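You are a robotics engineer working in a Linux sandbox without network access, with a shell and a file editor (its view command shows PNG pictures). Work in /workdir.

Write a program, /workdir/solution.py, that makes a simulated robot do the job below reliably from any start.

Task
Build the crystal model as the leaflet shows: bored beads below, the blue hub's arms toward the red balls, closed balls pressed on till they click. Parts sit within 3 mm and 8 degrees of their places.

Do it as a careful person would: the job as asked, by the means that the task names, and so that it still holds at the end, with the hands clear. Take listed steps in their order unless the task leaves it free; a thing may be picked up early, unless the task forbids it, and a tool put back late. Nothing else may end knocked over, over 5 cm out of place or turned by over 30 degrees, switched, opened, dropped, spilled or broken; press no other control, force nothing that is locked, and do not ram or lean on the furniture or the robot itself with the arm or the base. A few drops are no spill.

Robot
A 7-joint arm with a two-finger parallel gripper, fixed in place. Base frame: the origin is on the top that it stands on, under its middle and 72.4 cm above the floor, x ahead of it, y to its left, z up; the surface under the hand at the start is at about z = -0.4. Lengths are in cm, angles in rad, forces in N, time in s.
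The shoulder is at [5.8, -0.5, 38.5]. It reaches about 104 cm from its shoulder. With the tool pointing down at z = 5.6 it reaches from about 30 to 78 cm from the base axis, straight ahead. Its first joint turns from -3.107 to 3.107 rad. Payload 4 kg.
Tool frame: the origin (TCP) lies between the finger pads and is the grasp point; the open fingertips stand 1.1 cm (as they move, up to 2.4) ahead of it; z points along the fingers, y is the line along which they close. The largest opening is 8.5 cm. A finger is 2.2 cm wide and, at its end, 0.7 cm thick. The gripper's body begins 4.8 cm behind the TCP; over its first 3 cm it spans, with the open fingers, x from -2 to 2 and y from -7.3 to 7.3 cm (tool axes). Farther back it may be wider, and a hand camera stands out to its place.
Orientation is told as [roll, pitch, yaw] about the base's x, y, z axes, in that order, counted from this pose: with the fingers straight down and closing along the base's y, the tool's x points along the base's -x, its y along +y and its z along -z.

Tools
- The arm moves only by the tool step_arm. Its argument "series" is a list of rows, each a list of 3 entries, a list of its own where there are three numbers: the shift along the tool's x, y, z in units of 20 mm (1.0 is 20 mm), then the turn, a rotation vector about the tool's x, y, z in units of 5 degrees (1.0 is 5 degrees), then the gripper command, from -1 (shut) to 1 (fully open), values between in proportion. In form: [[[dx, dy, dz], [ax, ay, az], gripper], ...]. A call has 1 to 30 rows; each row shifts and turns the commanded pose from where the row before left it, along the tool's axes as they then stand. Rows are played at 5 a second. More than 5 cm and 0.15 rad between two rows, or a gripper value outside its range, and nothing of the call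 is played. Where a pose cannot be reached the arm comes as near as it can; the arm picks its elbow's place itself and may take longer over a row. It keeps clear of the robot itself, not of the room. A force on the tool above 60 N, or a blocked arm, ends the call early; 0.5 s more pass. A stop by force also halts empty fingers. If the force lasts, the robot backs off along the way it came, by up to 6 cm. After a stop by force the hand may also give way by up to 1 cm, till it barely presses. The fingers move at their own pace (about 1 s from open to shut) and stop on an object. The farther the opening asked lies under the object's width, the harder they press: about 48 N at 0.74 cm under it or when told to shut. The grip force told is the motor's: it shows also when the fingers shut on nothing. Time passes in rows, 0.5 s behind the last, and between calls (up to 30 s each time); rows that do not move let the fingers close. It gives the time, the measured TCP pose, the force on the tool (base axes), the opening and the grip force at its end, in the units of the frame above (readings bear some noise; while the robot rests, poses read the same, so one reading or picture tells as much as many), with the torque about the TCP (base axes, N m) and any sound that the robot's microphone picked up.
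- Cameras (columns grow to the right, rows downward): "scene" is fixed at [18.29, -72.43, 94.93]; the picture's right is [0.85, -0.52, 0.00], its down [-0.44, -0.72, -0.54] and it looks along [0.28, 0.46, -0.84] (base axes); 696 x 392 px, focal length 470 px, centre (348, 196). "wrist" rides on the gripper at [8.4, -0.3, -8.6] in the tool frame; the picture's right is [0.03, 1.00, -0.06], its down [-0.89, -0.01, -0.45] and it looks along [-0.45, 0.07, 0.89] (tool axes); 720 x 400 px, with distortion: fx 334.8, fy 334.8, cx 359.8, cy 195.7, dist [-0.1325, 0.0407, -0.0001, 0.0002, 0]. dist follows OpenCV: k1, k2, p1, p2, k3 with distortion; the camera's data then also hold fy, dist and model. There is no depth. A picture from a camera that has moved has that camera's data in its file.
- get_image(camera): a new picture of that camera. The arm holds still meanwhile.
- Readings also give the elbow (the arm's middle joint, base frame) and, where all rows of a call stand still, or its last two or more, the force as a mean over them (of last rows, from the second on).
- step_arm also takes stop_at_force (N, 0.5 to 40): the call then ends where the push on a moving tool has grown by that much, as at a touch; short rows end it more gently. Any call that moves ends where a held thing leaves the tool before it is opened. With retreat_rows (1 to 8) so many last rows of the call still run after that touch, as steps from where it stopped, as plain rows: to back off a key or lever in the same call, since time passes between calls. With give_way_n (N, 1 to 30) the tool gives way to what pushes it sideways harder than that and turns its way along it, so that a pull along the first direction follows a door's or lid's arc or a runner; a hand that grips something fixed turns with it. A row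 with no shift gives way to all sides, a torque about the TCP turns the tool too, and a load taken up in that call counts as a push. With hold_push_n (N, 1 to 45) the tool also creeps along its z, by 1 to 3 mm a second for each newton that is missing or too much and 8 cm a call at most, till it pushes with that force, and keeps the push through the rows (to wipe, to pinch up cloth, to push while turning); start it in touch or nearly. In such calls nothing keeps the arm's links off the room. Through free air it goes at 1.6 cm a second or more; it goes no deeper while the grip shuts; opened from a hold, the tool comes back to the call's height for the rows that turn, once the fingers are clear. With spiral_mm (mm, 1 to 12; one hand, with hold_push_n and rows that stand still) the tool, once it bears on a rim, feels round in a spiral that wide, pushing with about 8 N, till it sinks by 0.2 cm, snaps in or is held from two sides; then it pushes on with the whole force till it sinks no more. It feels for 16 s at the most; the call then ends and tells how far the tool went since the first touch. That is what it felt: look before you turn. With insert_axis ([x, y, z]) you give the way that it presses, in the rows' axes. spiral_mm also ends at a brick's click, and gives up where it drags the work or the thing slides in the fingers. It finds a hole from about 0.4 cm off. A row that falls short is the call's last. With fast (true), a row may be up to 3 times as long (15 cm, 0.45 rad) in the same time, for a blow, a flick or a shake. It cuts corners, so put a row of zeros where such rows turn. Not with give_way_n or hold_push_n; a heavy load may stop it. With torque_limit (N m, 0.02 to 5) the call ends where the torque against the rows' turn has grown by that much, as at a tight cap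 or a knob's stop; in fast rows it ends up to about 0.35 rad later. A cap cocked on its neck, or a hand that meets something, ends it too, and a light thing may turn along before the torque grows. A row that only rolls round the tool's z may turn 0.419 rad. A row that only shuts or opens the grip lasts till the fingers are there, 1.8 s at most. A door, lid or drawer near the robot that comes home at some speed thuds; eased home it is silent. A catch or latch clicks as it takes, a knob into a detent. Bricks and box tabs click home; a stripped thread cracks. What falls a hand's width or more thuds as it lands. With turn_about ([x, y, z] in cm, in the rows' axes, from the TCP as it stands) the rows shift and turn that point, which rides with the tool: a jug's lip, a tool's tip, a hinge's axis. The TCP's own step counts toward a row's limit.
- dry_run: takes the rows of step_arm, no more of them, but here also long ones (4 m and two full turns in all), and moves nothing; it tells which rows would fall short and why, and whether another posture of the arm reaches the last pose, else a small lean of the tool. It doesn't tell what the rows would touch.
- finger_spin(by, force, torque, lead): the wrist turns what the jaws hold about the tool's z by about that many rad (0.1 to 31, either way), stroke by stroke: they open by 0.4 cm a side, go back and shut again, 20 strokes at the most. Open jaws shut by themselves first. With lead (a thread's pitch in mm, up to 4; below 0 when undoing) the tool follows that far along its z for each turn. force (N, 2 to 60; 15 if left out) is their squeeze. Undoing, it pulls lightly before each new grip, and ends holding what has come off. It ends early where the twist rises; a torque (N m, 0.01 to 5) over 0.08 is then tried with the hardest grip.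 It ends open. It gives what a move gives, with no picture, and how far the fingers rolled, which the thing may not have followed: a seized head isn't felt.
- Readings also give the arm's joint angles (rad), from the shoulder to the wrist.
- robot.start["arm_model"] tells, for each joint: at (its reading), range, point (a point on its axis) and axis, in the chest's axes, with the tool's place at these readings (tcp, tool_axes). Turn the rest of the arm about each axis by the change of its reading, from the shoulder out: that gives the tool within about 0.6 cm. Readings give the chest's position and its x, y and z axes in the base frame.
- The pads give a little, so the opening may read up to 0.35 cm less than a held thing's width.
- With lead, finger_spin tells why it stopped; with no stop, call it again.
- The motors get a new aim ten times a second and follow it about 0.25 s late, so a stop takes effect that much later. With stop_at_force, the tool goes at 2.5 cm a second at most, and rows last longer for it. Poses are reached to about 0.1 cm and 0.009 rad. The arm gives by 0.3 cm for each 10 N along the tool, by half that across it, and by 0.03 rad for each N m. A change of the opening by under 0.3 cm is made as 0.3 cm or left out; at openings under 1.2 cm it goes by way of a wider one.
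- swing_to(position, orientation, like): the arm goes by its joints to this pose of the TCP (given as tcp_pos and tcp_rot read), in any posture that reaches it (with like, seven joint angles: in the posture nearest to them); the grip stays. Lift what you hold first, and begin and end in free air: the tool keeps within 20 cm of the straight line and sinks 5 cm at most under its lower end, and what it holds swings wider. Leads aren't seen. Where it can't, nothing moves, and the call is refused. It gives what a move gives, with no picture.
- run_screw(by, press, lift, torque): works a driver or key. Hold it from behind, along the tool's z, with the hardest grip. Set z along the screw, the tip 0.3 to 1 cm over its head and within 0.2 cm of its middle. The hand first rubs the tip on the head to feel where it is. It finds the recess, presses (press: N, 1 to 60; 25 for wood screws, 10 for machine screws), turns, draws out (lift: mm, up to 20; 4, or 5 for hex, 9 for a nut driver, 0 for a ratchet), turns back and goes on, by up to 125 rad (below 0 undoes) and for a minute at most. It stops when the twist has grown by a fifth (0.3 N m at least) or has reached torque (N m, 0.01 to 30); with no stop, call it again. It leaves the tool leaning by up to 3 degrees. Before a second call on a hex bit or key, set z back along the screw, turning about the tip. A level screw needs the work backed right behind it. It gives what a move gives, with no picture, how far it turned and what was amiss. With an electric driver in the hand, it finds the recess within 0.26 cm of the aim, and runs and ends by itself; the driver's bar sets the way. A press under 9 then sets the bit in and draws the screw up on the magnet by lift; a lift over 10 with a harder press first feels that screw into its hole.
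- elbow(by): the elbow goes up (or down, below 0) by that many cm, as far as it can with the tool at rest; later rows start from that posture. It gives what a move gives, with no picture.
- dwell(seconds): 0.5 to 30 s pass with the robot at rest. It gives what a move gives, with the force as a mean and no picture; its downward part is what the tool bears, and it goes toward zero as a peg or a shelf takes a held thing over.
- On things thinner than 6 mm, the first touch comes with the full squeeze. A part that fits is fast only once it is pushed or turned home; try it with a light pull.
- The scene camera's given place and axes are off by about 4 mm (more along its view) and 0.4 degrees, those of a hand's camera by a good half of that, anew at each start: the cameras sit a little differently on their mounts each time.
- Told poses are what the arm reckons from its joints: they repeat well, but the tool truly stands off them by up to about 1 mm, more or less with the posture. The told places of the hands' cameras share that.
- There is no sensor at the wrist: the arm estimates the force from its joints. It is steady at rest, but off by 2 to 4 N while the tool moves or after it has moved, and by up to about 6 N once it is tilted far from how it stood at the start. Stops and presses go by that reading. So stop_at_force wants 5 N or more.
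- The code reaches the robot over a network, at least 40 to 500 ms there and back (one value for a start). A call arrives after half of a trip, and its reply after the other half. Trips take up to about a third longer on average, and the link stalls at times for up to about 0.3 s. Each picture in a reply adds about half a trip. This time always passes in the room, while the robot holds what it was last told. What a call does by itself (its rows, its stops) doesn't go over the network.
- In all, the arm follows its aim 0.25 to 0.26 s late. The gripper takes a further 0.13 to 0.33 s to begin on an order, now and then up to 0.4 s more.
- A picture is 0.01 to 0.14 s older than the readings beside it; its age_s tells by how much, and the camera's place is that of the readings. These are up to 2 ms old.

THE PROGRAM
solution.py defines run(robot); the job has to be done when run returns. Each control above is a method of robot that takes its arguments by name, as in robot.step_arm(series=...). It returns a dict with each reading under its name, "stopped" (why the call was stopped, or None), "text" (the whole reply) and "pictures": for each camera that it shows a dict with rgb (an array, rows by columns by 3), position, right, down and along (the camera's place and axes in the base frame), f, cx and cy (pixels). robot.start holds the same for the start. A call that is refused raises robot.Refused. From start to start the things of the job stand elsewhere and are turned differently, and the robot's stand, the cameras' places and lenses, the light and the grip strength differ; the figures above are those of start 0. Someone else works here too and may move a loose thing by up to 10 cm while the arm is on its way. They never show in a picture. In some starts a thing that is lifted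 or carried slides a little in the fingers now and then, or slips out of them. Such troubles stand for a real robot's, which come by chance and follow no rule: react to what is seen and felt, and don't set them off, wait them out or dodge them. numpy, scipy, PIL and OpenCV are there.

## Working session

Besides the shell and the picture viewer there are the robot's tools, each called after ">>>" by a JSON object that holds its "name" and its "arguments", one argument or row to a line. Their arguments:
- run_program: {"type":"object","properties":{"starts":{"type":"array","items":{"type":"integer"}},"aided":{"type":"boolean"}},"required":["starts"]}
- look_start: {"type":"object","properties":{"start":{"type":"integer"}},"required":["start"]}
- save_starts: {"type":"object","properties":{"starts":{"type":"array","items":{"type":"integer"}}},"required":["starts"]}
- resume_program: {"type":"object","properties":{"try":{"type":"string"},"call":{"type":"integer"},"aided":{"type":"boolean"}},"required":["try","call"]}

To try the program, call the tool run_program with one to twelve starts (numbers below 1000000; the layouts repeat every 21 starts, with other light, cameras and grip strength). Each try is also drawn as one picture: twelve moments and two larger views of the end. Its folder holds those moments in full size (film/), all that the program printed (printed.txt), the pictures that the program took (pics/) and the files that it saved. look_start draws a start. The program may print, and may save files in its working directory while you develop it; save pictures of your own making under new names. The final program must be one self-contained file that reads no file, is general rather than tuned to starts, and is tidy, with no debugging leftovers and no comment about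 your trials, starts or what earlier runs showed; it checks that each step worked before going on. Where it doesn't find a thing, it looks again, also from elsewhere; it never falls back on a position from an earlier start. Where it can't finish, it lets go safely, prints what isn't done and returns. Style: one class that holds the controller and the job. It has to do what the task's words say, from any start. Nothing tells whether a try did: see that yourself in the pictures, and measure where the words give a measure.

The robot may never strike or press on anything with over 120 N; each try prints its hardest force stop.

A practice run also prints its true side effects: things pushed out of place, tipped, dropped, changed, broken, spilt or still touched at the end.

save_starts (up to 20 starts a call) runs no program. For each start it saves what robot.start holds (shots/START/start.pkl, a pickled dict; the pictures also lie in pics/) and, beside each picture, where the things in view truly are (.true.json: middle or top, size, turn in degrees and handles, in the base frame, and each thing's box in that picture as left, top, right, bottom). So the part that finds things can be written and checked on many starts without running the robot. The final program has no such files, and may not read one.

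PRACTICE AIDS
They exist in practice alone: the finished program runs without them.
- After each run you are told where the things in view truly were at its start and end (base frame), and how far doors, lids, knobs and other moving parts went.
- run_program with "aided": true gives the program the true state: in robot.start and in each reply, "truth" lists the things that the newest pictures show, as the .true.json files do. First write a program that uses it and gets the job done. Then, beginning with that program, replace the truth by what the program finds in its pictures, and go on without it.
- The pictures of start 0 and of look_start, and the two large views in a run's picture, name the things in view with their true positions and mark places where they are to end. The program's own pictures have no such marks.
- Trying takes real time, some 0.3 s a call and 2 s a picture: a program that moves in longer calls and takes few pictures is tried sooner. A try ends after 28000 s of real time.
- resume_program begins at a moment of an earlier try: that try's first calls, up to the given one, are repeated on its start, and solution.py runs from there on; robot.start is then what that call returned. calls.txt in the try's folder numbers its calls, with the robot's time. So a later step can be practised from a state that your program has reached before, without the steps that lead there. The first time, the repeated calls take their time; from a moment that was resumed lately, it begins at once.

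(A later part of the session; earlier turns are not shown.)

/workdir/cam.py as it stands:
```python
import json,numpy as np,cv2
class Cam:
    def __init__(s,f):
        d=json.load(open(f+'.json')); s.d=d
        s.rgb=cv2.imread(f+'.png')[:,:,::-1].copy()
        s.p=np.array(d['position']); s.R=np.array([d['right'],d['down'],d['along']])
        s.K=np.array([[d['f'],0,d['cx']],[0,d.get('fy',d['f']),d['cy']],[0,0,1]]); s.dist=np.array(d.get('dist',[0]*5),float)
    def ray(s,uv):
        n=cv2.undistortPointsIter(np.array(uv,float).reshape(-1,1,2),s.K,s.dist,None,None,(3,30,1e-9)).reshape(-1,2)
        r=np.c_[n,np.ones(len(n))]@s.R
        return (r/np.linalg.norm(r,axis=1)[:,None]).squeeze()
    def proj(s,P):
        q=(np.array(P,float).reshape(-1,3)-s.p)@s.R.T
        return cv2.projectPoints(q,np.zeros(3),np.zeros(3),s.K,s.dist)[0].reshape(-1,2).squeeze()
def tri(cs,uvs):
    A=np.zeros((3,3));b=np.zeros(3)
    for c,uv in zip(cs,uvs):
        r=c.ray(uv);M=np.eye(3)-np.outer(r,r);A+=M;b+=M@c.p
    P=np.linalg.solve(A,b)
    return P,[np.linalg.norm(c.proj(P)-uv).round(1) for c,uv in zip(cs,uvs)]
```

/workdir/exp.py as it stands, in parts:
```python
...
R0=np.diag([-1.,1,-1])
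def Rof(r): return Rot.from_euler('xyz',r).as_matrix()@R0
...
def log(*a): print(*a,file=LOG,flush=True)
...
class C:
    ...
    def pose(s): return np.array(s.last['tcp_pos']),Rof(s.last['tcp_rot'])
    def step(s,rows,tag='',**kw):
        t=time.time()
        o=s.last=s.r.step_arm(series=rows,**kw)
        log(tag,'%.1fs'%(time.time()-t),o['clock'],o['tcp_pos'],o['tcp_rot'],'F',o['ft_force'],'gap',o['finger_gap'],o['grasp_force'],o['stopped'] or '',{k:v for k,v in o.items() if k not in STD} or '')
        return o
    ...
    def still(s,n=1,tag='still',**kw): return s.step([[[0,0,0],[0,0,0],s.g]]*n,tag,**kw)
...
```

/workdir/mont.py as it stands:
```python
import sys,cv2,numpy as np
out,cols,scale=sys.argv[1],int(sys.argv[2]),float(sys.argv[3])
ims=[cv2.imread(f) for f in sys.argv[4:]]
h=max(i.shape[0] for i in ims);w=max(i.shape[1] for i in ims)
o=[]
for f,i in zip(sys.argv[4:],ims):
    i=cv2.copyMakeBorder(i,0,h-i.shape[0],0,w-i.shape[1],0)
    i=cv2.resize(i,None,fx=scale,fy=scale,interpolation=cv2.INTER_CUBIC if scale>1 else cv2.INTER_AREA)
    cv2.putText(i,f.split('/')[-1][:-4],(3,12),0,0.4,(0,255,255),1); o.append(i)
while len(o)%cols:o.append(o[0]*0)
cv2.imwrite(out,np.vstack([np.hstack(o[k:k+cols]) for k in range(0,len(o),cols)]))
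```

View /workdir/v/a.png

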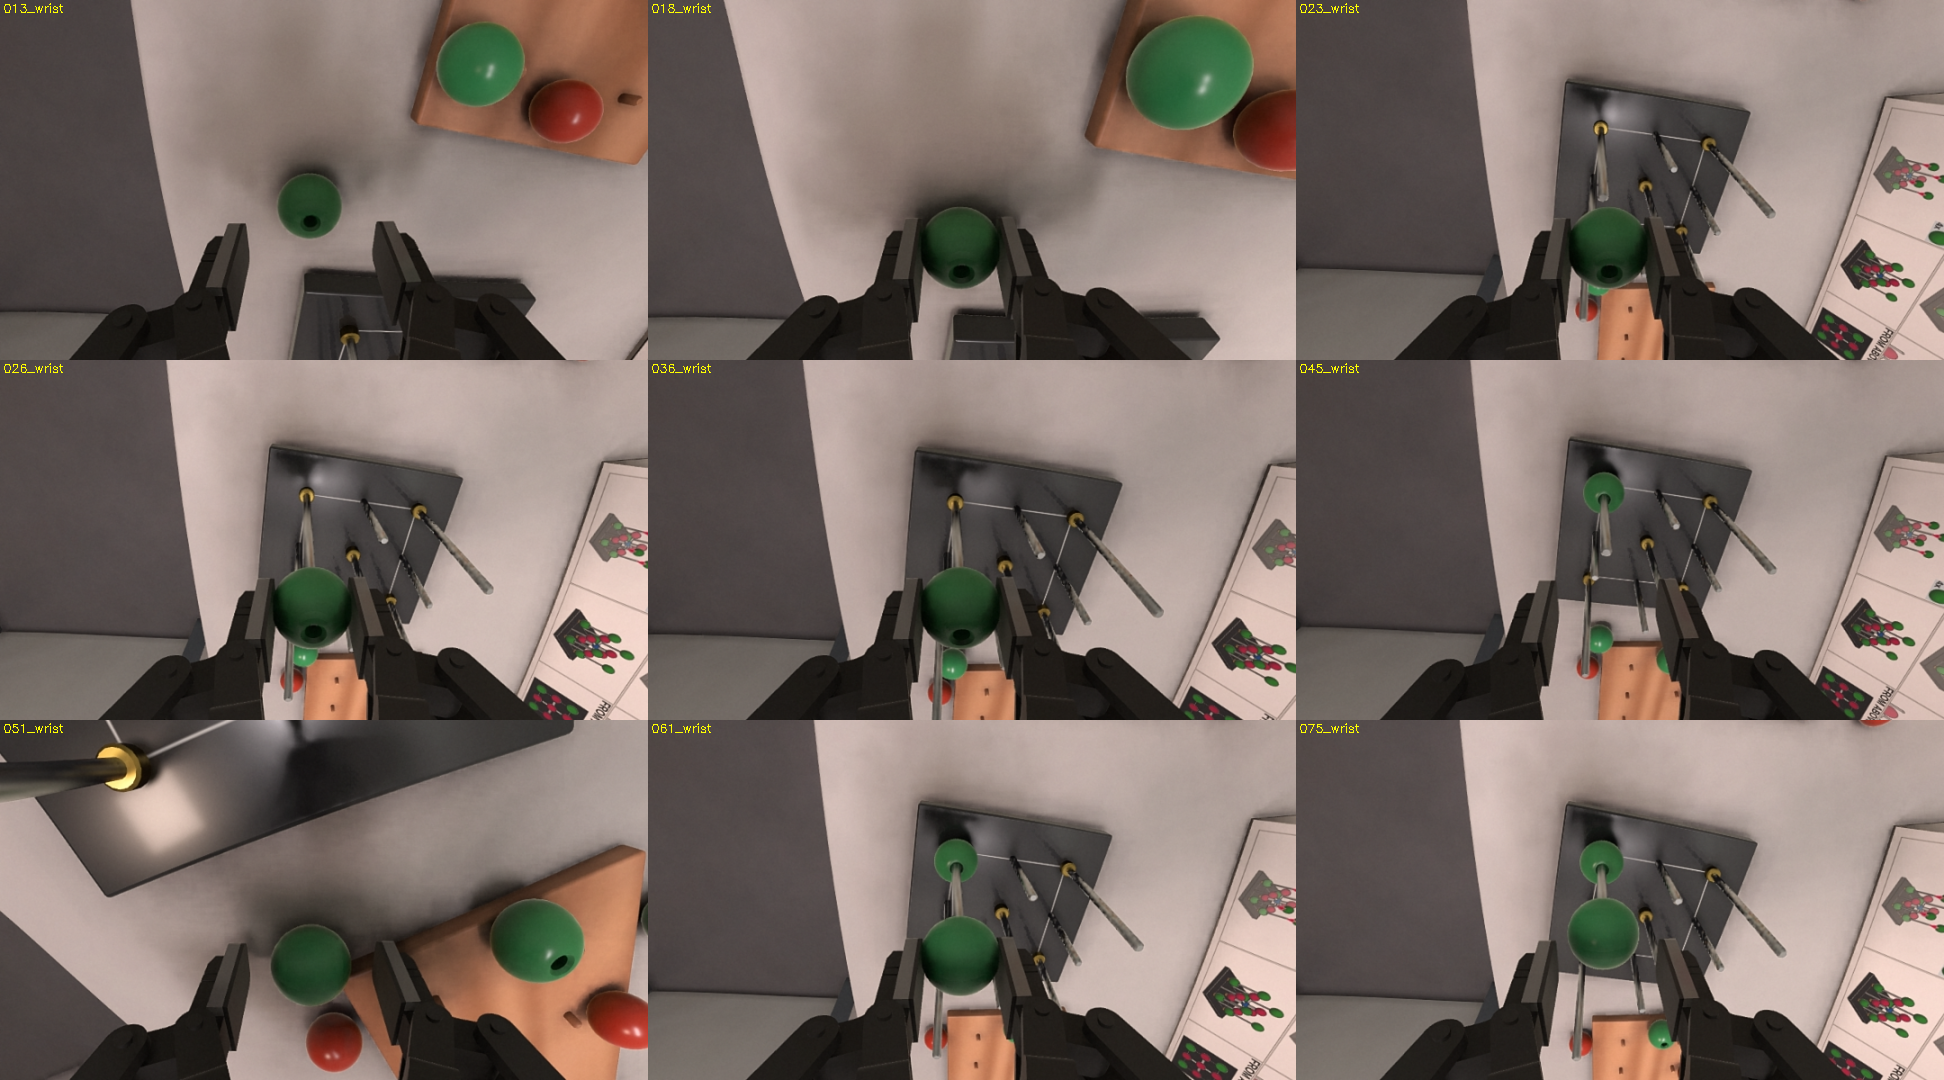

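View /workdir/runs/006_start0/film.png

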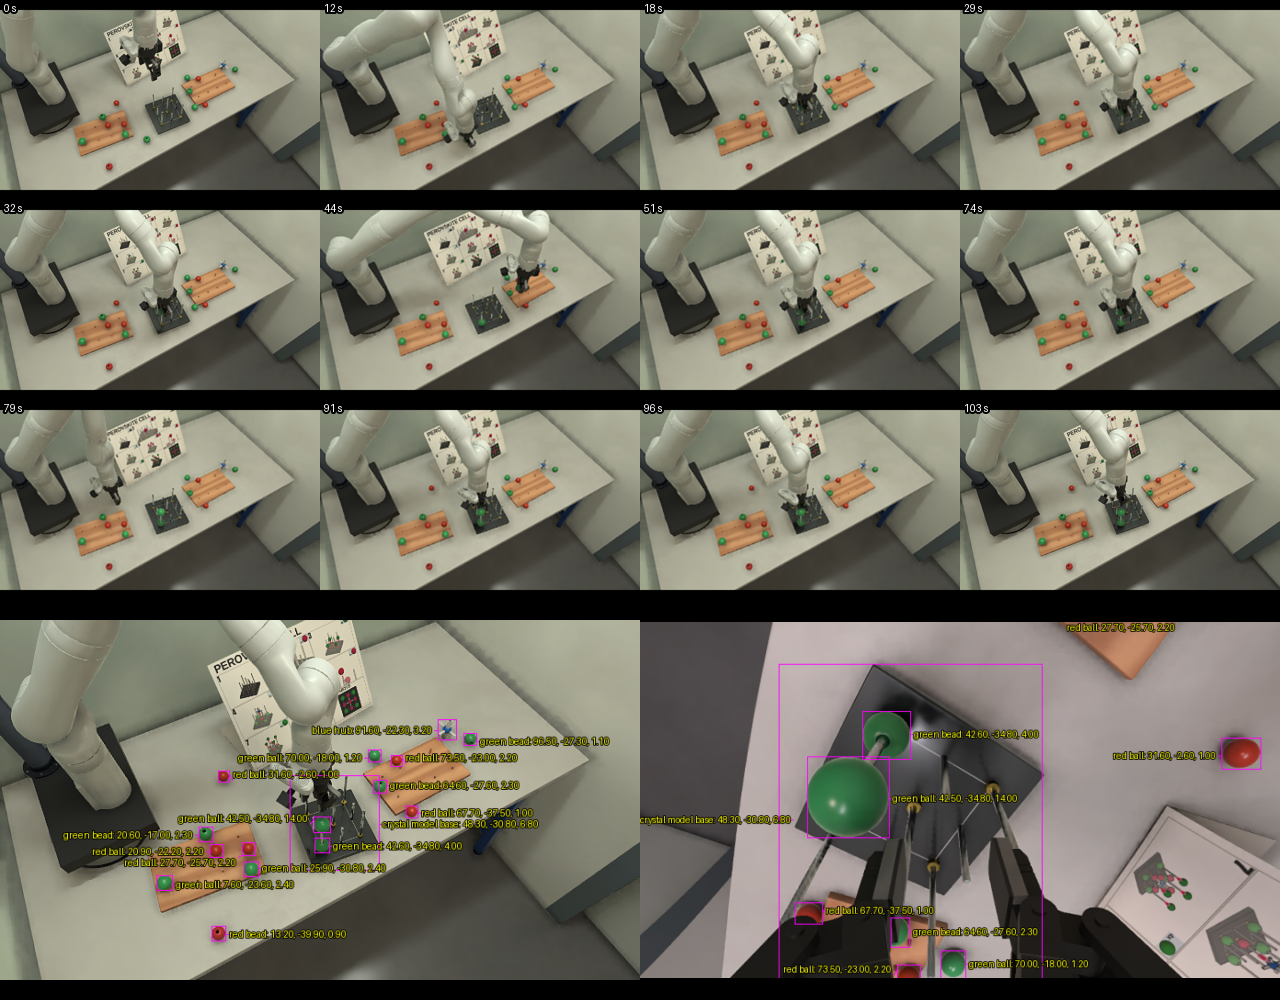

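```bash
cd /workdir; cat >> exp.py <<'E'

Z=np.array([0,0,1.]); SH=np.array([6,0,38.5])
def wrap(a): return (a+np.pi)%(2*np.pi)-np.pi
def split(p,R):
    z=R[:,2]; ax=np.cross(-Z,z); n=np.linalg.norm(ax); v=ax/max(n,1e-9)*np.arctan2(n,-z[2])
    U=Rot.from_rotvec(-v).as_matrix()@R; w=p-31*z-SH
    return v,wrap(np.arctan2(U[1,0],U[0,0])-np.arctan2(w[1],w[0]))
def join(p,v,s):
    L=Rot.from_rotvec(v).as_matrix(); w=p+31*L[:,2]-SH
    return L@Rot.from_rotvec(Z*(s+np.arctan2(w[1],w[0])+np.pi)).as_matrix()@R0
class D(C):
    def __init__(s,robot):
        super().__init__(robot); s.p,s.R=s.pose()
    def go(s,p,R,v=4,tag='go',**kw):
        p=np.array(p,float); v0,s0=split(s.p,s.R); v1,s1=split(p,R)
        n=int(max(1,np.ceil(np.linalg.norm(p-s.p)/v)))
        while True:
            P=[s.p+(p-s.p)*t for t in np.linspace(0,1,n+1)]
            Rs=[join(q,v0+(v1-v0)*t,s0+(s1-s0)*t) for q,t in zip(P,np.linspace(0,1,n+1))]
            rv=[Rot.from_matrix(a.T@b).as_rotvec() for a,b in zip(Rs,Rs[1:])]
            if np.linalg.norm(rv,axis=1).max()<0.145: break
            n+=1
        rows=[[list(Rs[i].T@(P[i+1]-P[i])/2),list(np.degrees(rv[i])/5),s.g] for i in range(n)]
        for k in range(0,n,30): o=s.step(rows[k:k+30],tag+str(p.round(2)),**kw)
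        s.p,s.R=p,R
        if o['stopped']: s.p,s.R=s.pose()
        log('   q',o['joint angles'],'spin %.2f'%s1,o['elbow'])
        return o
    def view(s,target,dist,d,zmin=19):
        d=np.array(d,float);d/=np.linalg.norm(d); best=None; s0=split(s.p,s.R)[1]
        al=np.array([-0.33,0.07,0.94]); cp=np.array([8.4,-.3,-8.6])
        for lean in np.radians([0,15,30,45,60]):
          for la in np.arange(0,6.28,0.5236)[:1 if lean==0 else 99]:
            L=Rot.from_rotvec(lean*np.array([np.cos(la),np.sin(la),0])).as_matrix()
            for y in np.arange(0,6.28,0.2618):
                R=L@Rof([0,0,y]); p=target-R@(cp+al*dist); w=p-31*R[:,2]-SH
                if np.hypot(*w[:2])<27 or np.linalg.norm(w)>70 or p[2]<zmin: continue
                if R[:2,2]@w[:2]/np.hypot(*w[:2])<-0.3 and np.linalg.norm(w)>40: continue
                sp=split(p,R)[1]
                if abs(sp)>2.7-lean: continue
                c=np.arccos(np.clip(-R@al@d,-1,1))+0.4*lean+0.05*abs(sp-s0)
                if best is None or c<best[0]: best=(c,p,R)
        if best: s.go(*best[1:]); return s.look()
    def look(s,cam='wrist'):
        o=super().look(cam)
        s.rec=getattr(s,'rec',[])+[dict(cam=cam,pos=o['pictures'][cam]['position'],last={k:v for k,v in s.last.items() if k not in('pictures','truth')},truth=s.truth)]
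        pickle.dump(s.rec,open('rec.pkl','wb')); return o
E
cat > solution.py <<'E'
import sys; sys.path.insert(0,'/workdir')
from exp import *
def run(robot):
    c=D(robot); tr=c.truth
    B=np.array([t for t in tr if 'base' in t['name']][0]['centre'])-7.2*Z
    parts=[t for t in tr if t['name'].split()[0] in('red','green','blue')]
    P=np.array([t['centre'] for t in parts]); u=np.linalg.svd(P[:,:2]-P[:,:2].mean(0))[2][0]; u=np.r_[u*np.sign(u@B[:2]),0]; n=np.cross(Z,u)
    for t,d in ((-36,u*.5),(-24,-n*.4),(-8,u*.3+n*.3),(8,-n*.5),(24,-n*.4-u*.3),(36,-u*.1)):
        c.view(B+t*u,40,Z+d)
    c.look('scene')
    for d in (n,u,-n): c.view(B+6*Z,26,Z+.35*d)
    for t in parts:
        p=np.array(t['centre'])
        if t['tilt']>10 or 'hub' in t['name']:
            far=np.linalg.norm(p-B)>24
            for d in (Z,Z+.7*u,Z-.7*n+-.5*u):
                c.go(c.p*[1,1,0]+Z*max(c.p[2],19),c.R) if not far else None
                if c.p[2]>15 and far: c.view(p,30,d)
                c.view(p,21 if far else 29,d,9 if far else 18)
            c.go(c.p*[1,1,0]+Z*21,c.R)
    if abs(B[0]-48.7)<.1 and abs(B[1]+30.7)<.1:
        c.go([40,-40,35],Rof([0,0,1])); c.go([30,-52,52],Rof([0,0,1]))
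        for y,g in ((1.02,1),(1.8,-.3),(2.59,-.3),(4.16,-.3)):
            c.g=g; c.go([30,-52,52],Rof([0,0,y])); c.still(); c.look('scene')
E
```

```text
(no output)
```

>>> {"name": "run_program", "arguments": {
  "starts": [0,1,2,3,8,14],
  "aided": true
}}

```text
start 0: the program ran to its end; ended at 64 s after 49 calls; force stops 0; side effects: none; picture: runs/007_start0/film.png
truly, at the start (base frame, cm): crystal model base middle [48.7, -30.7, 6.8], turned 172.0 degrees; green bead middle [20.6, -17.0, 2.3], turned 86.0 degrees; green bead middle [33.2, -37.7, 1.1], turned 2.0 degrees; green bead middle [65.2, -26.6, 2.3], turned 82.0 degrees; green bead middle [96.5, -27.3, 1.1], turned 148.0 degrees; red bead middle [13.2, -39.9, 0.9], turned 87.0 degrees; blue hub middle [91.6, -22.3, 3.2], turned 5.0 degrees; green ball middle [25.9, -30.8, 2.4], turned -135.0 degrees; green ball middle [7.6, -23.6, 2.4], turned -45.0 degrees; green ball middle [70.0, -18.0, 1.2], turned -81.0 degrees; green ball middle [62.4, -35.3, 1.2], turned 13.0 degrees; red ball middle [29.8, -12.4, 1.0], turned -34.0 degrees; red ball middle [20.9, -22.2, 2.2], turned -12.0 degrees; red ball middle [27.7, -25.7, 2.2], turned -93.0 degrees; red ball middle [74.2, -22.2, 2.2], turned -93.0 degrees; red ball middle [67.8, -36.9, 1.0], turned -149.0 degrees
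truly, at the end (base frame, cm): crystal model base middle [48.7, -30.7, 6.8], turned 172.0 degrees; green bead middle [20.6, -17.0, 2.3], turned 86.0 degrees; green bead middle [33.2, -37.7, 1.1], turned 2.0 degrees; green bead middle [65.2, -26.6, 2.3], turned 82.0 degrees; green bead middle [96.5, -27.3, 1.1], turned 148.0 degrees; red bead middle [13.2, -39.9, 0.9], turned 87.0 degrees; blue hub middle [91.6, -22.3, 3.2], turned 5.0 degrees; green ball middle [25.9, -30.8, 2.4], turned -135.0 degrees; green ball middle [7.6, -23.6, 2.4], turned -45.0 degrees; green ball middle [70.0, -18.0, 1.2], turned -81.0 degrees; green ball middle [62.4, -35.3, 1.2], turned 13.0 degrees; red ball middle [29.8, -12.4, 1.0], turned -34.0 degrees; red ball middle [20.9, -22.2, 2.2], turned -12.0 degrees; red ball middle [27.7, -25.7, 2.2], turned -93.0 degrees; red ball middle [74.2, -22.2, 2.2], turned -93.0 degrees; red ball middle [67.8, -36.9, 1.0], turned -149.0 degrees

start 1: the program ran to its end; ended at 64 s after 38 calls; force stops 0; side effects: none; picture: runs/007_start1/film.png
truly, at the start (base frame, cm): crystal model base middle [37.0, -28.3, 6.4], turned -6.0 degrees; green bead middle [11.6, -32.4, 0.7], turned 131.0 degrees; green bead middle [20.3, -22.1, 1.9], turned -47.0 degrees; green bead middle [27.5, -40.3, 0.7], turned 73.0 degrees; green bead middle [38.5, -40.6, 0.7], turned -156.0 degrees; red bead middle [5.7, -39.5, 0.5], turned 177.0 degrees; blue hub middle [55.3, -43.5, 2.8], turned -98.0 degrees; green ball middle [0.0, -26.6, 2.0], turned 145.0 degrees; green ball middle [6.7, -16.6, 2.0], turned 118.0 degrees; green ball middle [47.1, -33.4, 0.8], turned -86.0 degrees; green ball middle [71.5, -42.2, 0.8], turned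 -180.0 degrees; red ball middle [15.2, -16.7, 1.8], turned -119.0 degrees; red ball middle [0.8, -37.2, 0.6], turned -165.0 degrees; red ball middle [79.6, -33.6, 0.6], turned 82.0 degrees; red ball middle [58.9, -37.2, 1.8], turned -142.0 degrees; red ball middle [54.4, -19.9, 0.6], turned 63.0 degrees
truly, at the end (base frame, cm): crystal model base middle [37.0, -28.3, 6.4], turned -6.0 degrees; green bead middle [11.6, -32.4, 0.7], turned 131.0 degrees; green bead middle [20.3, -22.1, 1.9], turned -47.0 degrees; green bead middle [27.5, -40.3, 0.7], turned 73.0 degrees; green bead middle [38.5, -40.6, 0.7], turned -156.0 degrees; red bead middle [5.7, -39.5, 0.5], turned 177.0 degrees; blue hub middle [55.3, -43.5, 2.8], turned -98.0 degrees; green ball middle [0.0, -26.6, 2.0], turned 145.0 degrees; green ball middle [47.1, -33.4, 0.8], turned -86.0 degrees; green ball middle [71.5, -42.2, 0.8], turned -180.0 degrees; red ball middle [15.2, -16.7, 1.8], turned -119.0 degrees; red ball middle [0.8, -37.2, 0.6], turned -165.0 degrees; red ball middle [79.6, -33.6, 0.6], turned 82.0 degrees; red ball middle [58.9, -37.2, 1.8], turned -142.0 degrees; red ball middle [54.4, -19.9, 0.6], turned 63.0 degrees; peg board middle [62.7, -31.5, 0.9], turned -5.0 degrees

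start 2: the program ran to its end; ended at 68 s after 47 calls; force stops 0; side effects: none; picture: runs/007_start2/film.png
truly, at the start (base frame, cm): crystal model base middle [31.6, -31.1, 6.6], turned -21.0 degrees; green bead middle [-8.8, -23.4, 1.0], turned 77.0 degrees; green bead middle [15.8, -17.4, 1.0], turned -45.0 degrees; green bead middle [26.4, -43.8, 1.0], turned -124.0 degrees; green bead middle [68.8, -51.8, 1.0], turned -130.0 degrees; blue hub middle [48.6, -49.9, 3.0], turned 87.0 degrees; green ball middle [12.1, -41.7, 1.0], turned -148.0 degrees; green ball middle [-8.2, -35.3, 1.0], turned -48.0 degrees; green ball middle [70.3, -31.1, 1.0], turned -79.0 degrees; green ball middle [59.0, -50.3, 1.0], turned -30.0 degrees; red ball middle [-1.0, -38.6, 0.8], turned 166.0 degrees; red ball middle [42.9, -30.4, 0.8], turned -117.0 degrees; red ball middle [62.0, -38.7, 2.0], turned 73.0 degrees; red ball middle [58.4, -34.7, 2.0], turned 68.0 degrees; peg board middle [58.0, -38.6, 1.1], turned -17.0 degrees; peg board middle [8.3, -25.3, 0.5], turned -19.0 degrees
truly, at the end (base frame, cm): crystal model base middle [31.6, -31.1, 6.6], turned -21.0 degrees; green bead middle [-8.8, -23.4, 1.0], turned 77.0 degrees; green bead middle [15.8, -17.4, 1.0], turned -45.0 degrees; green bead middle [26.4, -43.8, 1.0], turned -124.0 degrees; green bead middle [68.8, -51.8, 1.0], turned -130.0 degrees; red bead middle [1.0, -26.1, 2.0], turned -70.0 degrees; blue hub middle [48.6, -49.9, 3.0], turned 87.0 degrees; green ball middle [12.1, -41.7, 1.0], turned -148.0 degrees; green ball middle [-8.2, -35.3, 1.0], turned -48.0 degrees; green ball middle [70.3, -31.1, 1.0], turned -79.0 degrees; green ball middle [59.0, -50.3, 1.0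], turned -30.0 degrees; red ball middle [14.5, -33.3, 2.0], turned 76.0 degrees; red ball middle [-1.0, -38.6, 0.8], turned 166.0 degrees; red ball middle [42.9, -30.4, 0.8], turned -117.0 degrees; red ball middle [62.0, -38.7, 2.0], turned 73.0 degrees; red ball middle [58.4, -34.7, 2.0], turned 68.0 degrees

start 3: the program ran to its end; ended at 64 s after 37 calls; force stops 0; side effects: none; picture: runs/007_start3/film.png
truly, at the start (base frame, cm): crystal model base middle [26.5, 28.6, 7.1], turned 102.0 degrees; green bead middle [28.8, 3.2, 2.6], turned -144.0 degrees; green bead middle [16.5, 11.1, 1.4], turned -79.0 degrees; green bead middle [39.1, -6.9, 1.4], turned -39.0 degrees; green bead middle [23.8, -3.9, 2.6], turned 104.0 degrees; red bead middle [38.9, 4.8, 1.2], turned -166.0 degrees; blue hub middle [40.6, 53.9, 3.5], turned -111.0 degrees; green ball middle [31.5, 16.8, 1.5], turned 95.0 degrees; green ball middle [39.9, 23.7, 1.5], turned 5.0 degrees; green ball middle [34.2, 52.0, 2.7], turned -73.0 degrees; green ball middle [42.2, 40.1, 1.5], turned -171.0 degrees; red ball middle [36.4, 13.0, 2.5], turned -62.0 degrees; red ball middle [23.8, 64.3, 2.5], turned 125.0 degrees; red ball middle [27.9, 73.4, 1.3], turned 4.0 degrees; red ball middle [28.7, 41.9, 2.5], turned 130.0 degrees; red ball middle [19.0, 68.0, 1.3], turned 29.0 degrees
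truly, at the end (base frame, cm): crystal model base middle [26.5, 28.6, 7.1], turned 102.0 degrees; green bead middle [28.8, 3.2, 2.6], turned -144.0 degrees; green bead middle [16.5, 11.1, 1.4], turned -79.0 degrees; green bead middle [39.1, -6.9, 1.4], turned -39.0 degrees; green bead middle [23.8, -3.9, 2.6], turned 104.0 degrees; red bead middle [38.9, 4.8, 1.2], turned -166.0 degrees; blue hub middle [40.6, 53.9, 3.5], turned -111.0 degrees; green ball middle [31.5, 16.8, 1.5], turned 95.0 degrees; green ball middle [39.9, 23.7, 1.5], turned 5.0 degrees; green ball middle [34.2, 52.0, 2.7], turned -73.0 degrees; green ball middle [42.2, 40.1, 1.5], turned -171.0 degrees; red ball middle [36.4, 13.0, 2.5], turned -62.0 degrees; red ball middle [23.8, 64.3, 2.5], turned 125.0 degrees; red ball middle [27.9, 73.4, 1.3], turned 4.0 degrees; red ball middle [28.7, 41.9, 2.5], turned 130.0 degrees; red ball middle [19.0, 68.0, 1.3], turned 29.0 degrees

start 8: the program ran to its end; ended at 75 s after 46 calls; force stops 0; side effects: none; picture: runs/007_start8/film.png
truly, at the start (base frame, cm): crystal model base middle [43.7, -7.2, 7.1], turned -127.0 degrees; green bead middle [17.4, -22.4, 2.6], turned -52.0 degrees; green bead middle [8.6, -30.1, 1.4], turned 154.0 degrees; green bead middle [32.2, -24.5, 1.4], turned -130.0 degrees; green bead middle [67.1, 28.9, 1.4], turned -41.0 degrees; red bead middle [24.4, -1.4, 1.2], turned -167.0 degrees; blue hub middle [67.2, 1.2, 3.4], turned 165.0 degrees; green ball middle [13.6, -33.9, 1.5], turned -174.0 degrees; green ball middle [22.4, -30.0, 1.5], turned 93.0 degrees; green ball middle [79.6, 19.0, 1.4], turned 130.0 degrees; green ball middle [73.5, 8.0, 1.5], turned -74.0 degrees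; red ball middle [23.7, -15.1, 2.5], turned -49.0 degrees; red ball middle [5.5, -31.0, 1.3], turned -130.0 degrees; red ball middle [55.7, 0.1, 2.5], turned 162.0 degrees; red ball middle [56.1, 20.9, 1.3], turned -118.0 degrees; red ball middle [51.4, 17.2, 1.3], turned 72.0 degrees
truly, at the end (base frame, cm): crystal model base middle [43.7, -7.2, 7.1], turned -127.0 degrees; green bead middle [17.4, -22.4, 2.6], turned -52.0 degrees; green bead middle [8.6, -30.1, 1.4], turned 154.0 degrees; green bead middle [32.2, -24.5, 1.4], turned -130.0 degrees; green bead middle [67.1, 28.9, 1.4], turned -41.0 degrees; red bead middle [24.4, -1.4, 1.2], turned -167.0 degrees; blue hub middle [67.2, 1.2, 3.4], turned 165.0 degrees; green ball middle [13.6, -33.9, 1.5], turned -174.0 degrees; green ball middle [22.4, -30.0, 1.5], turned 93.0 degrees; green ball middle [79.6, 19.0, 1.4], turned 130.0 degrees; green ball middle [73.5, 8.0, 1.5], turned -74.0 degrees; red ball middle [23.7, -15.1, 2.5], turned -49.0 degrees; red ball middle [5.5, -31.0, 1.3], turned -130.0 degrees; red ball middle [55.7, 0.1, 2.5], turned 162.0 degrees; red ball middle [56.1, 20.9, 1.3], turned -118.0 degrees; red ball middle [51.4, 17.2, 1.3], turned 72.0 degrees

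start 14: the program ran to its end; ended at 48 s after 29 calls; force stops 0; side effects: none; picture: runs/007_start14/film.png
truly, at the start (base frame, cm): crystal model base middle [53.0, 6.9, 7.0], turned 41.0 degrees; green bead middle [53.4, -8.8, 1.4], turned 45.0 degrees; green bead middle [32.5, -10.5, 2.6], turned 87.0 degrees; green bead middle [44.2, -13.5, 1.4], turned 169.0 degrees; green bead middle [80.0, 28.6, 2.6], turned -109.0 degrees; red bead middle [41.8, 16.1, 1.2], turned -76.0 degrees; blue hub middle [60.1, 27.5, 2.1], turned -9.0 degrees; green ball middle [37.3, 4.6, 2.7], turned 137.0 degrees; green ball middle [39.0, -17.9, 1.5], turned 125.0 degrees; green ball middle [71.4, 30.1, 2.7], turned -6.0 degrees; green ball middle [81.9, 39.3, 1.5], turned -111.0 degrees; red ball middle [30.3, 6.9, 1.3], turned -141.0 degrees; red ball middle [32.3, -15.1, 2.5], turned 6.0 degrees; red ball middle [91.6, 22.3, 1.3], turned -144.0 degrees; red ball middle [62.9, 16.9, 2.5], turned 155.0 degrees; red ball middle [74.9, 12.4, 1.3], turned -109.0 degrees
truly, at the end (base frame, cm): crystal model base middle [53.0, 6.9, 7.0], turned 41.0 degrees; green bead middle [53.4, -8.8, 1.4], turned 45.0 degrees; green bead middle [32.5, -10.5, 2.6], turned 87.0 degrees; green bead middle [44.2, -13.5, 1.4], turned 169.0 degrees; green bead middle [80.0, 28.6, 2.6], turned -109.0 degrees; red bead middle [41.8, 16.1, 1.2], turned -76.0 degrees; blue hub middle [60.1, 27.5, 2.1], turned -9.0 degrees; green ball middle [37.3, 4.6, 2.7], turned 137.0 degrees; green ball middle [39.0, -17.9, 1.5], turned 125.0 degrees; green ball middle [71.4, 30.1, 2.7], turned -6.0 degrees; green ball middle [81.9, 39.3, 1.5], turned -111.0 degrees; red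 ball middle [30.3, 6.9, 1.3], turned -141.0 degrees; red ball middle [32.3, -15.1, 2.5], turned 6.0 degrees; red ball middle [91.6, 22.3, 1.3], turned -144.0 degrees; red ball middle [62.9, 16.9, 2.5], turned 155.0 degrees; red ball middle [74.9, 12.4, 1.3], turned -109.0 degrees
```

```bash
cd /workdir; ls runs; grep -h -i "stopped\|short" runs/00[7-9]*/log.txt runs/01*/log.txt | cut -c1-300; grep "   q" runs/*_start8/log.txt
```

```text
002_start1
004_start0
005_start0
006_start0
007_start0
007_start1
007_start14
007_start2
007_start3
007_start8
   q [-1.208, 0.124, -0.106, 2.154, 0.016, 0.867, 1.614] spin 1.63 [7.31, -5.01, 80.2]
   q [-0.826, 0.248, 0.0, 1.986, -0.003, 0.911, -0.222] spin -0.23 [12.6, -8.01, 79.31]
   q [-0.717, 0.213, -0.567, 2.079, 0.145, 0.888, 1.384] spin 1.54 [12.0, -6.1, 79.68]
   q [-0.426, 0.634, -0.129, 1.431, -0.188, 1.173, -0.127] spin -0.18 [28.4, -10.8, 72.4]
   q [0.173, 0.752, 0.239, 1.129, -0.169, 1.278, -1.522] spin -1.63 [34.51, 4.41, 69.09]
   q [0.511, 0.937, 0.356, 0.789, -0.028, 1.384, -1.871] spin -1.96 [35.98, 16.21, 63.2]
   q [-0.724, 0.527, -0.703, 2.012, 0.48, 0.771, 1.833] spin 2.31 [21.1, -14.29, 75.0]
   q [-0.353, 0.445, -0.26, 2.009, 0.169, 0.709, 0.511] spin 0.68 [22.7, -6.7, 76.49]
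   q [-0.065, 0.461, 0.145, 1.955, -0.098, 0.731, -0.78] spin -0.88 [24.71, -1.79, 76.1]
   q [-0.422, 0.426, 0.892, 2.33, -0.148, 0.483, -1.496] spin -1.78 [21.92, -8.0, 76.6]
   q [-0.675, 0.667, 0.541, 2.391, -0.379, 0.152, -1.395] spin -1.80 [26.1, -16.9, 71.3]
   q [-1.48, 0.653, -0.368, 2.251, 0.927, 0.588, 1.098] spin 1.99 [7.7, -25.28, 72.1]
   q [-1.503, 0.689, -0.035, 2.019, -0.003, 0.7, -0.098] spin -0.09 [7.3, -26.7, 71.01]
   q [-1.52, 0.497, -0.059, 1.967, 0.002, 0.937, -0.106] spin -0.09 [6.49, -19.99, 75.52]
   q [-0.129, 0.668, -0.291, 1.581, 0.325, 0.674, -0.567] spin -0.31 [31.69, -3.92, 71.61]
   q [-0.07, 0.796, -0.199, 1.679, 0.374, 0.438, -0.632] spin -0.32 [35.81, -2.69, 68.02]
   q [0.072, 1.115, -0.276, 0.911, 0.454, 1.34, -0.103] spin 0.09 [43.7, 2.08, 57.1]
   q [-0.195, 1.03, -0.14, 1.075, -0.164, 1.08, -1.37] spin -1.44 [41.2, -7.6, 60.21]
   q [-0.201, 0.949, -0.157, 1.026, -0.145, 1.206, -1.407] spin -1.44 [39.3, -7.4, 63.1]
   q [0.241, 1.03, -0.202, 0.86, 0.298, 1.026, -0.71] spin -0.58 [41.1, 8.13, 60.29]
   q [0.243, 1.121, -0.195, 0.97, 0.342, 0.834, -0.771] spin -0.58 [42.88, 8.49, 56.88]
   q [0.332, 1.196, -0.171, 0.791, 0.433, 1.033, -0.585] spin -0.39 [43.2, 12.2, 53.98]
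   q [-0.143, 1.162, -0.428, 1.063, -0.099, 0.688, -0.965] spin -1.09 [44.01, -6.12, 55.42]
   q [-0.143, 1.033, -0.44, 1.028, -0.082, 0.838, -1.04] spin -1.09 [41.59, -5.71, 60.32]grep: runs/01*/log.txt: No such file or directory
```

```bash
cd /workdir; cat >> cam.py <<'E'
import glob,pickle
from scipy.spatial.transform import Rotation as Rot
np.set_printoptions(precision=3,suppress=True,linewidth=200)
def Rof(r): return Rot.from_euler('xyz',r).as_matrix()@np.diag([-1.,1,-1])
def load(run):
    fs=sorted(glob.glob(f'/workdir/runs/{run}/pics/*.png'))[2:]
    rec=pickle.load(open(f'/workdir/runs/{run}/rec.pkl','rb')); out=[]
    for f,r in zip(fs,rec):
        c=Cam(f[:-4]); c.f=f; c.rec=r; c.tp=np.array(r['last']['tcp_pos']); c.tR=Rof(r['last']['tcp_rot']); out.append(c)
    return out
E
mkdir -p data; for s in 0 1 2 3 8 14; do cp -r runs/007_start$s data/; done; cp -r runs/006_start0 runs/005_start0 data/; sed -i 's#/workdir/runs/#/workdir/data/#g' cam.py
python3 - <<'E'
from cam import *
cs=[c for c in load('007_start0') if 'scene' in c.f][1:]
o=[]
for c in cs:
    # resample on the tool plane that faces the camera best
    v=c.tR.T@(c.p-c.tp); print(v,c.rec['last']['finger_gap'])
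    ax=0 if abs(v[1])>abs(v[0]) else 1
    a,b=np.meshgrid(np.arange(-14,14,1/16),np.arange(-30,6,1/16))
    P=c.tp+a[...,None]*c.tR[:,ax]+b[...,None]*c.tR[:,2]
    uv=c.proj(P.reshape(-1,3)).reshape(*a.shape,2).astype('f4')
    im=cv2.remap(c.rgb[:,:,::-1].copy(),uv[...,0],uv[...,1],cv2.INTER_CUBIC)
    im=(255*(im/255.)**.6).astype('u1')
    for x in range(-14,14,2):
        for z in range(-30,6,2): cv2.circle(im,((x+14)*16,(z+30)*16),1,(0,0,255) if x%10 and z%10 else (0,255,255),-1)
    o.append(im)
cv2.imwrite('v/a.png',np.hstack(o))
print([c.f for c in cs])
E
python3 mont.py v/b.png 3 0.85 $(ls data/007_start3/pics/*wrist.png | sed -n '2,7p') $(ls data/007_start14/pics/*wrist.png | tail -3)
```

```text
[ 23.529  -0.941 -43.027] 8.51
[ 17.251  15.974 -43.032] 3.01
[  0.78   23.535 -42.98 ] 3.01
[-23.533   1.008 -42.995] 3.01
['/workdir/data/007_start0/pics/047_scene.png', '/workdir/data/007_start0/pics/050_scene.png', '/workdir/data/007_start0/pics/053_scene.png', '/workdir/data/007_start0/pics/056_scene.png']
```

View /workdir/v/a.png

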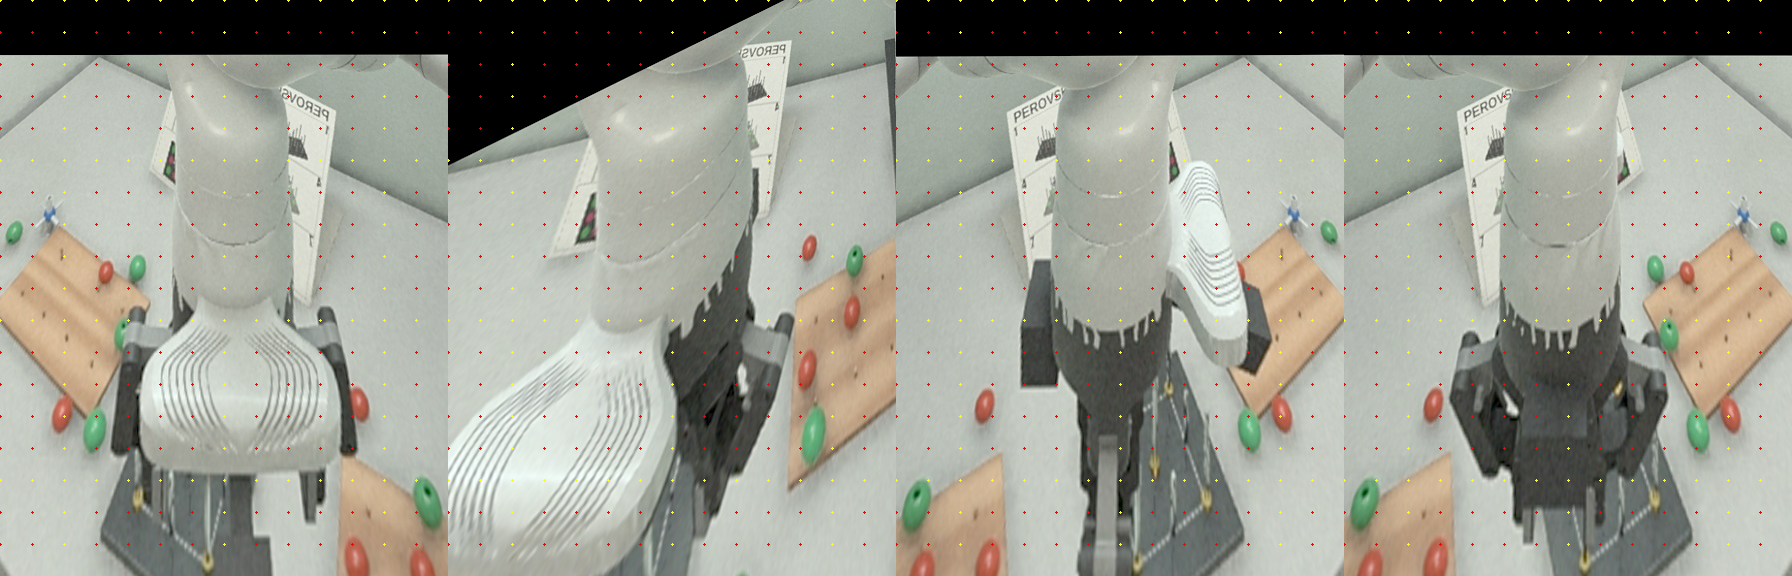

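View /workdir/v/b.png

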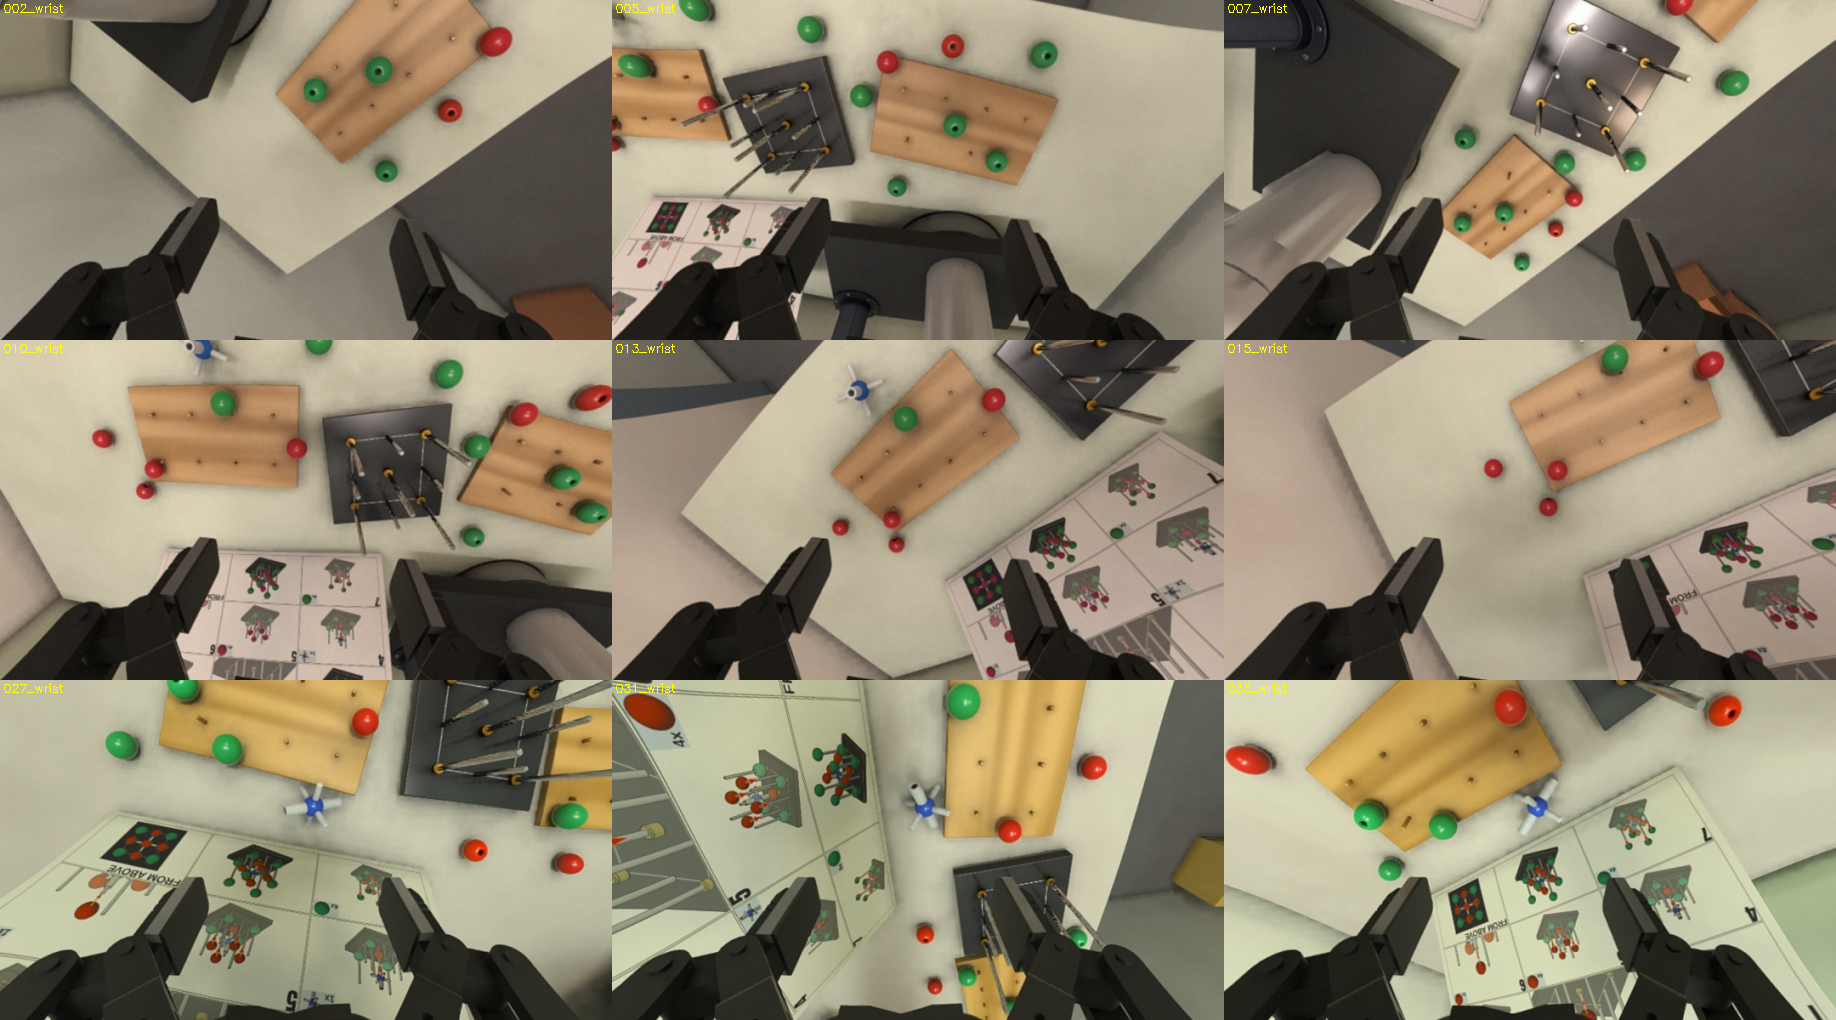

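```bash
cd /workdir
cat > solution.py <<'E'
import sys; sys.path.insert(0,'/workdir')
from exp import *
def run(robot):
    c=D(robot); S=robot.start['pictures']['scene']
    c.go([40,-40,40],Rof([0,0,1]))
    m=S['position']+S['along']*48
    z=S['down']; 
    for a,g in ((0,1),(0,-.3),(0,-1),(1.57,-.3),(3.14,-.3),(3.14,1),(3.14,-.7)):
        x=Rot.from_rotvec(z*a).apply(-S['along']); R=np.c_[x,np.cross(z,x),z]
        c.g=g
        if a==0: c.go(m+z*8,R)
        else:
            rv=Rot.from_matrix(c.R.T@R).as_rotvec(); c.step([[[0,0,0],list(np.degrees(rv)/5/12),g]]*12); c.R=R
        c.still(); c.look('scene')
E
```

```text
(no output)
```

>>> {"name": "run_program", "arguments": {
  "starts": [0],
  "aided": true
}}

```text
start 0: the program ran to its end; ended at 29 s after 22 calls; force stops 0; side effects: none; picture: runs/008_start0/film.png
truly, at the start (base frame, cm): crystal model base middle [48.7, -30.7, 6.8], turned 172.0 degrees; green bead middle [20.6, -17.0, 2.3], turned 86.0 degrees; green bead middle [33.2, -37.7, 1.1], turned 2.0 degrees; green bead middle [65.2, -26.6, 2.3], turned 82.0 degrees; green bead middle [96.5, -27.3, 1.1], turned 148.0 degrees; red bead middle [13.2, -39.9, 0.9], turned 87.0 degrees; blue hub middle [91.6, -22.3, 3.2], turned 5.0 degrees; green ball middle [25.9, -30.8, 2.4], turned -135.0 degrees; green ball middle [7.6, -23.6, 2.4], turned -45.0 degrees; green ball middle [70.0, -18.0, 1.2], turned -81.0 degrees; green ball middle [62.4, -35.3, 1.2], turned 13.0 degrees; red ball middle [29.8, -12.4, 1.0], turned -34.0 degrees; red ball middle [20.9, -22.2, 2.2], turned -12.0 degrees; red ball middle [27.7, -25.7, 2.2], turned -93.0 degrees; red ball middle [74.2, -22.2, 2.2], turned -93.0 degrees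; red ball middle [67.8, -36.9, 1.0], turned -149.0 degrees
truly, at the end (base frame, cm): crystal model base middle [48.7, -30.7, 6.8], turned 172.0 degrees; green bead middle [20.6, -17.0, 2.3], turned 86.0 degrees; green bead middle [33.2, -37.7, 1.1], turned 2.0 degrees; green bead middle [65.2, -26.6, 2.3], turned 82.0 degrees; green bead middle [96.5, -27.3, 1.1], turned 148.0 degrees; red bead middle [13.2, -39.9, 0.9], turned 87.0 degrees; blue hub middle [91.6, -22.3, 3.2], turned 5.0 degrees; green ball middle [25.9, -30.8, 2.4], turned -135.0 degrees; green ball middle [7.6, -23.6, 2.4], turned -45.0 degrees; green ball middle [70.0, -18.0, 1.2], turned -81.0 degrees; green ball middle [62.4, -35.3, 1.2], turned 13.0 degrees; red ball middle [29.8, -12.4, 1.0], turned -34.0 degrees; red ball middle [20.9, -22.2, 2.2], turned -12.0 degrees; red ball middle [27.7, -25.7, 2.2], turned -93.0 degrees; red ball middle [74.2, -22.2, 2.2], turned -93.0 degrees; red ball middle [67.8, -36.9, 1.0], turned -149.0 degrees
```

```bash
cd /workdir; cp -r runs/008_start0 data/; cat > hand.py <<'E'
from cam import *
cs=[c for c in load('008_start0') if 'scene' in c.f]
o=[]
for c in [cs[i] for i in (0,1,3,4)]:
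    v=c.tR.T@(c.p-c.tp); print(v,c.rec['last']['finger_gap'])
    ax=0 if abs(v[1])>abs(v[0]) else 1
    k=20
    a,b=np.meshgrid(np.arange(-10,12,1/k),np.arange(-26,4,1/k))
    P=c.tp+a[...,None]*c.tR[:,ax]+b[...,None]*c.tR[:,2]
    uv=c.proj(P.reshape(-1,3)).reshape(*a.shape,2).astype('f4')
    im=cv2.remap(c.rgb[:,:,::-1].copy(),uv[...,0],uv[...,1],cv2.INTER_CUBIC)
    im=(255*(im/255.)**.6).astype('u1')
    for x in range(-10,12,1):
        for z in range(-26,4,1): cv2.circle(im,((x+10)*k,(z+26)*k),0 if x%5 or z%5 else 2,(0,0,255) if x%5 and z%5 else (0,255,255),-1)
    o.append(im)
cv2.imwrite('v/a.png',np.hstack(o))
E
python3 hand.py
```

```text
[47.952  0.044 -8.133] 8.51
[47.963  0.052 -8.134] 3.01
[  0.051 -48.033  -8.081] 3.01
[-46.403 -12.564  -8.075] 3.01
```

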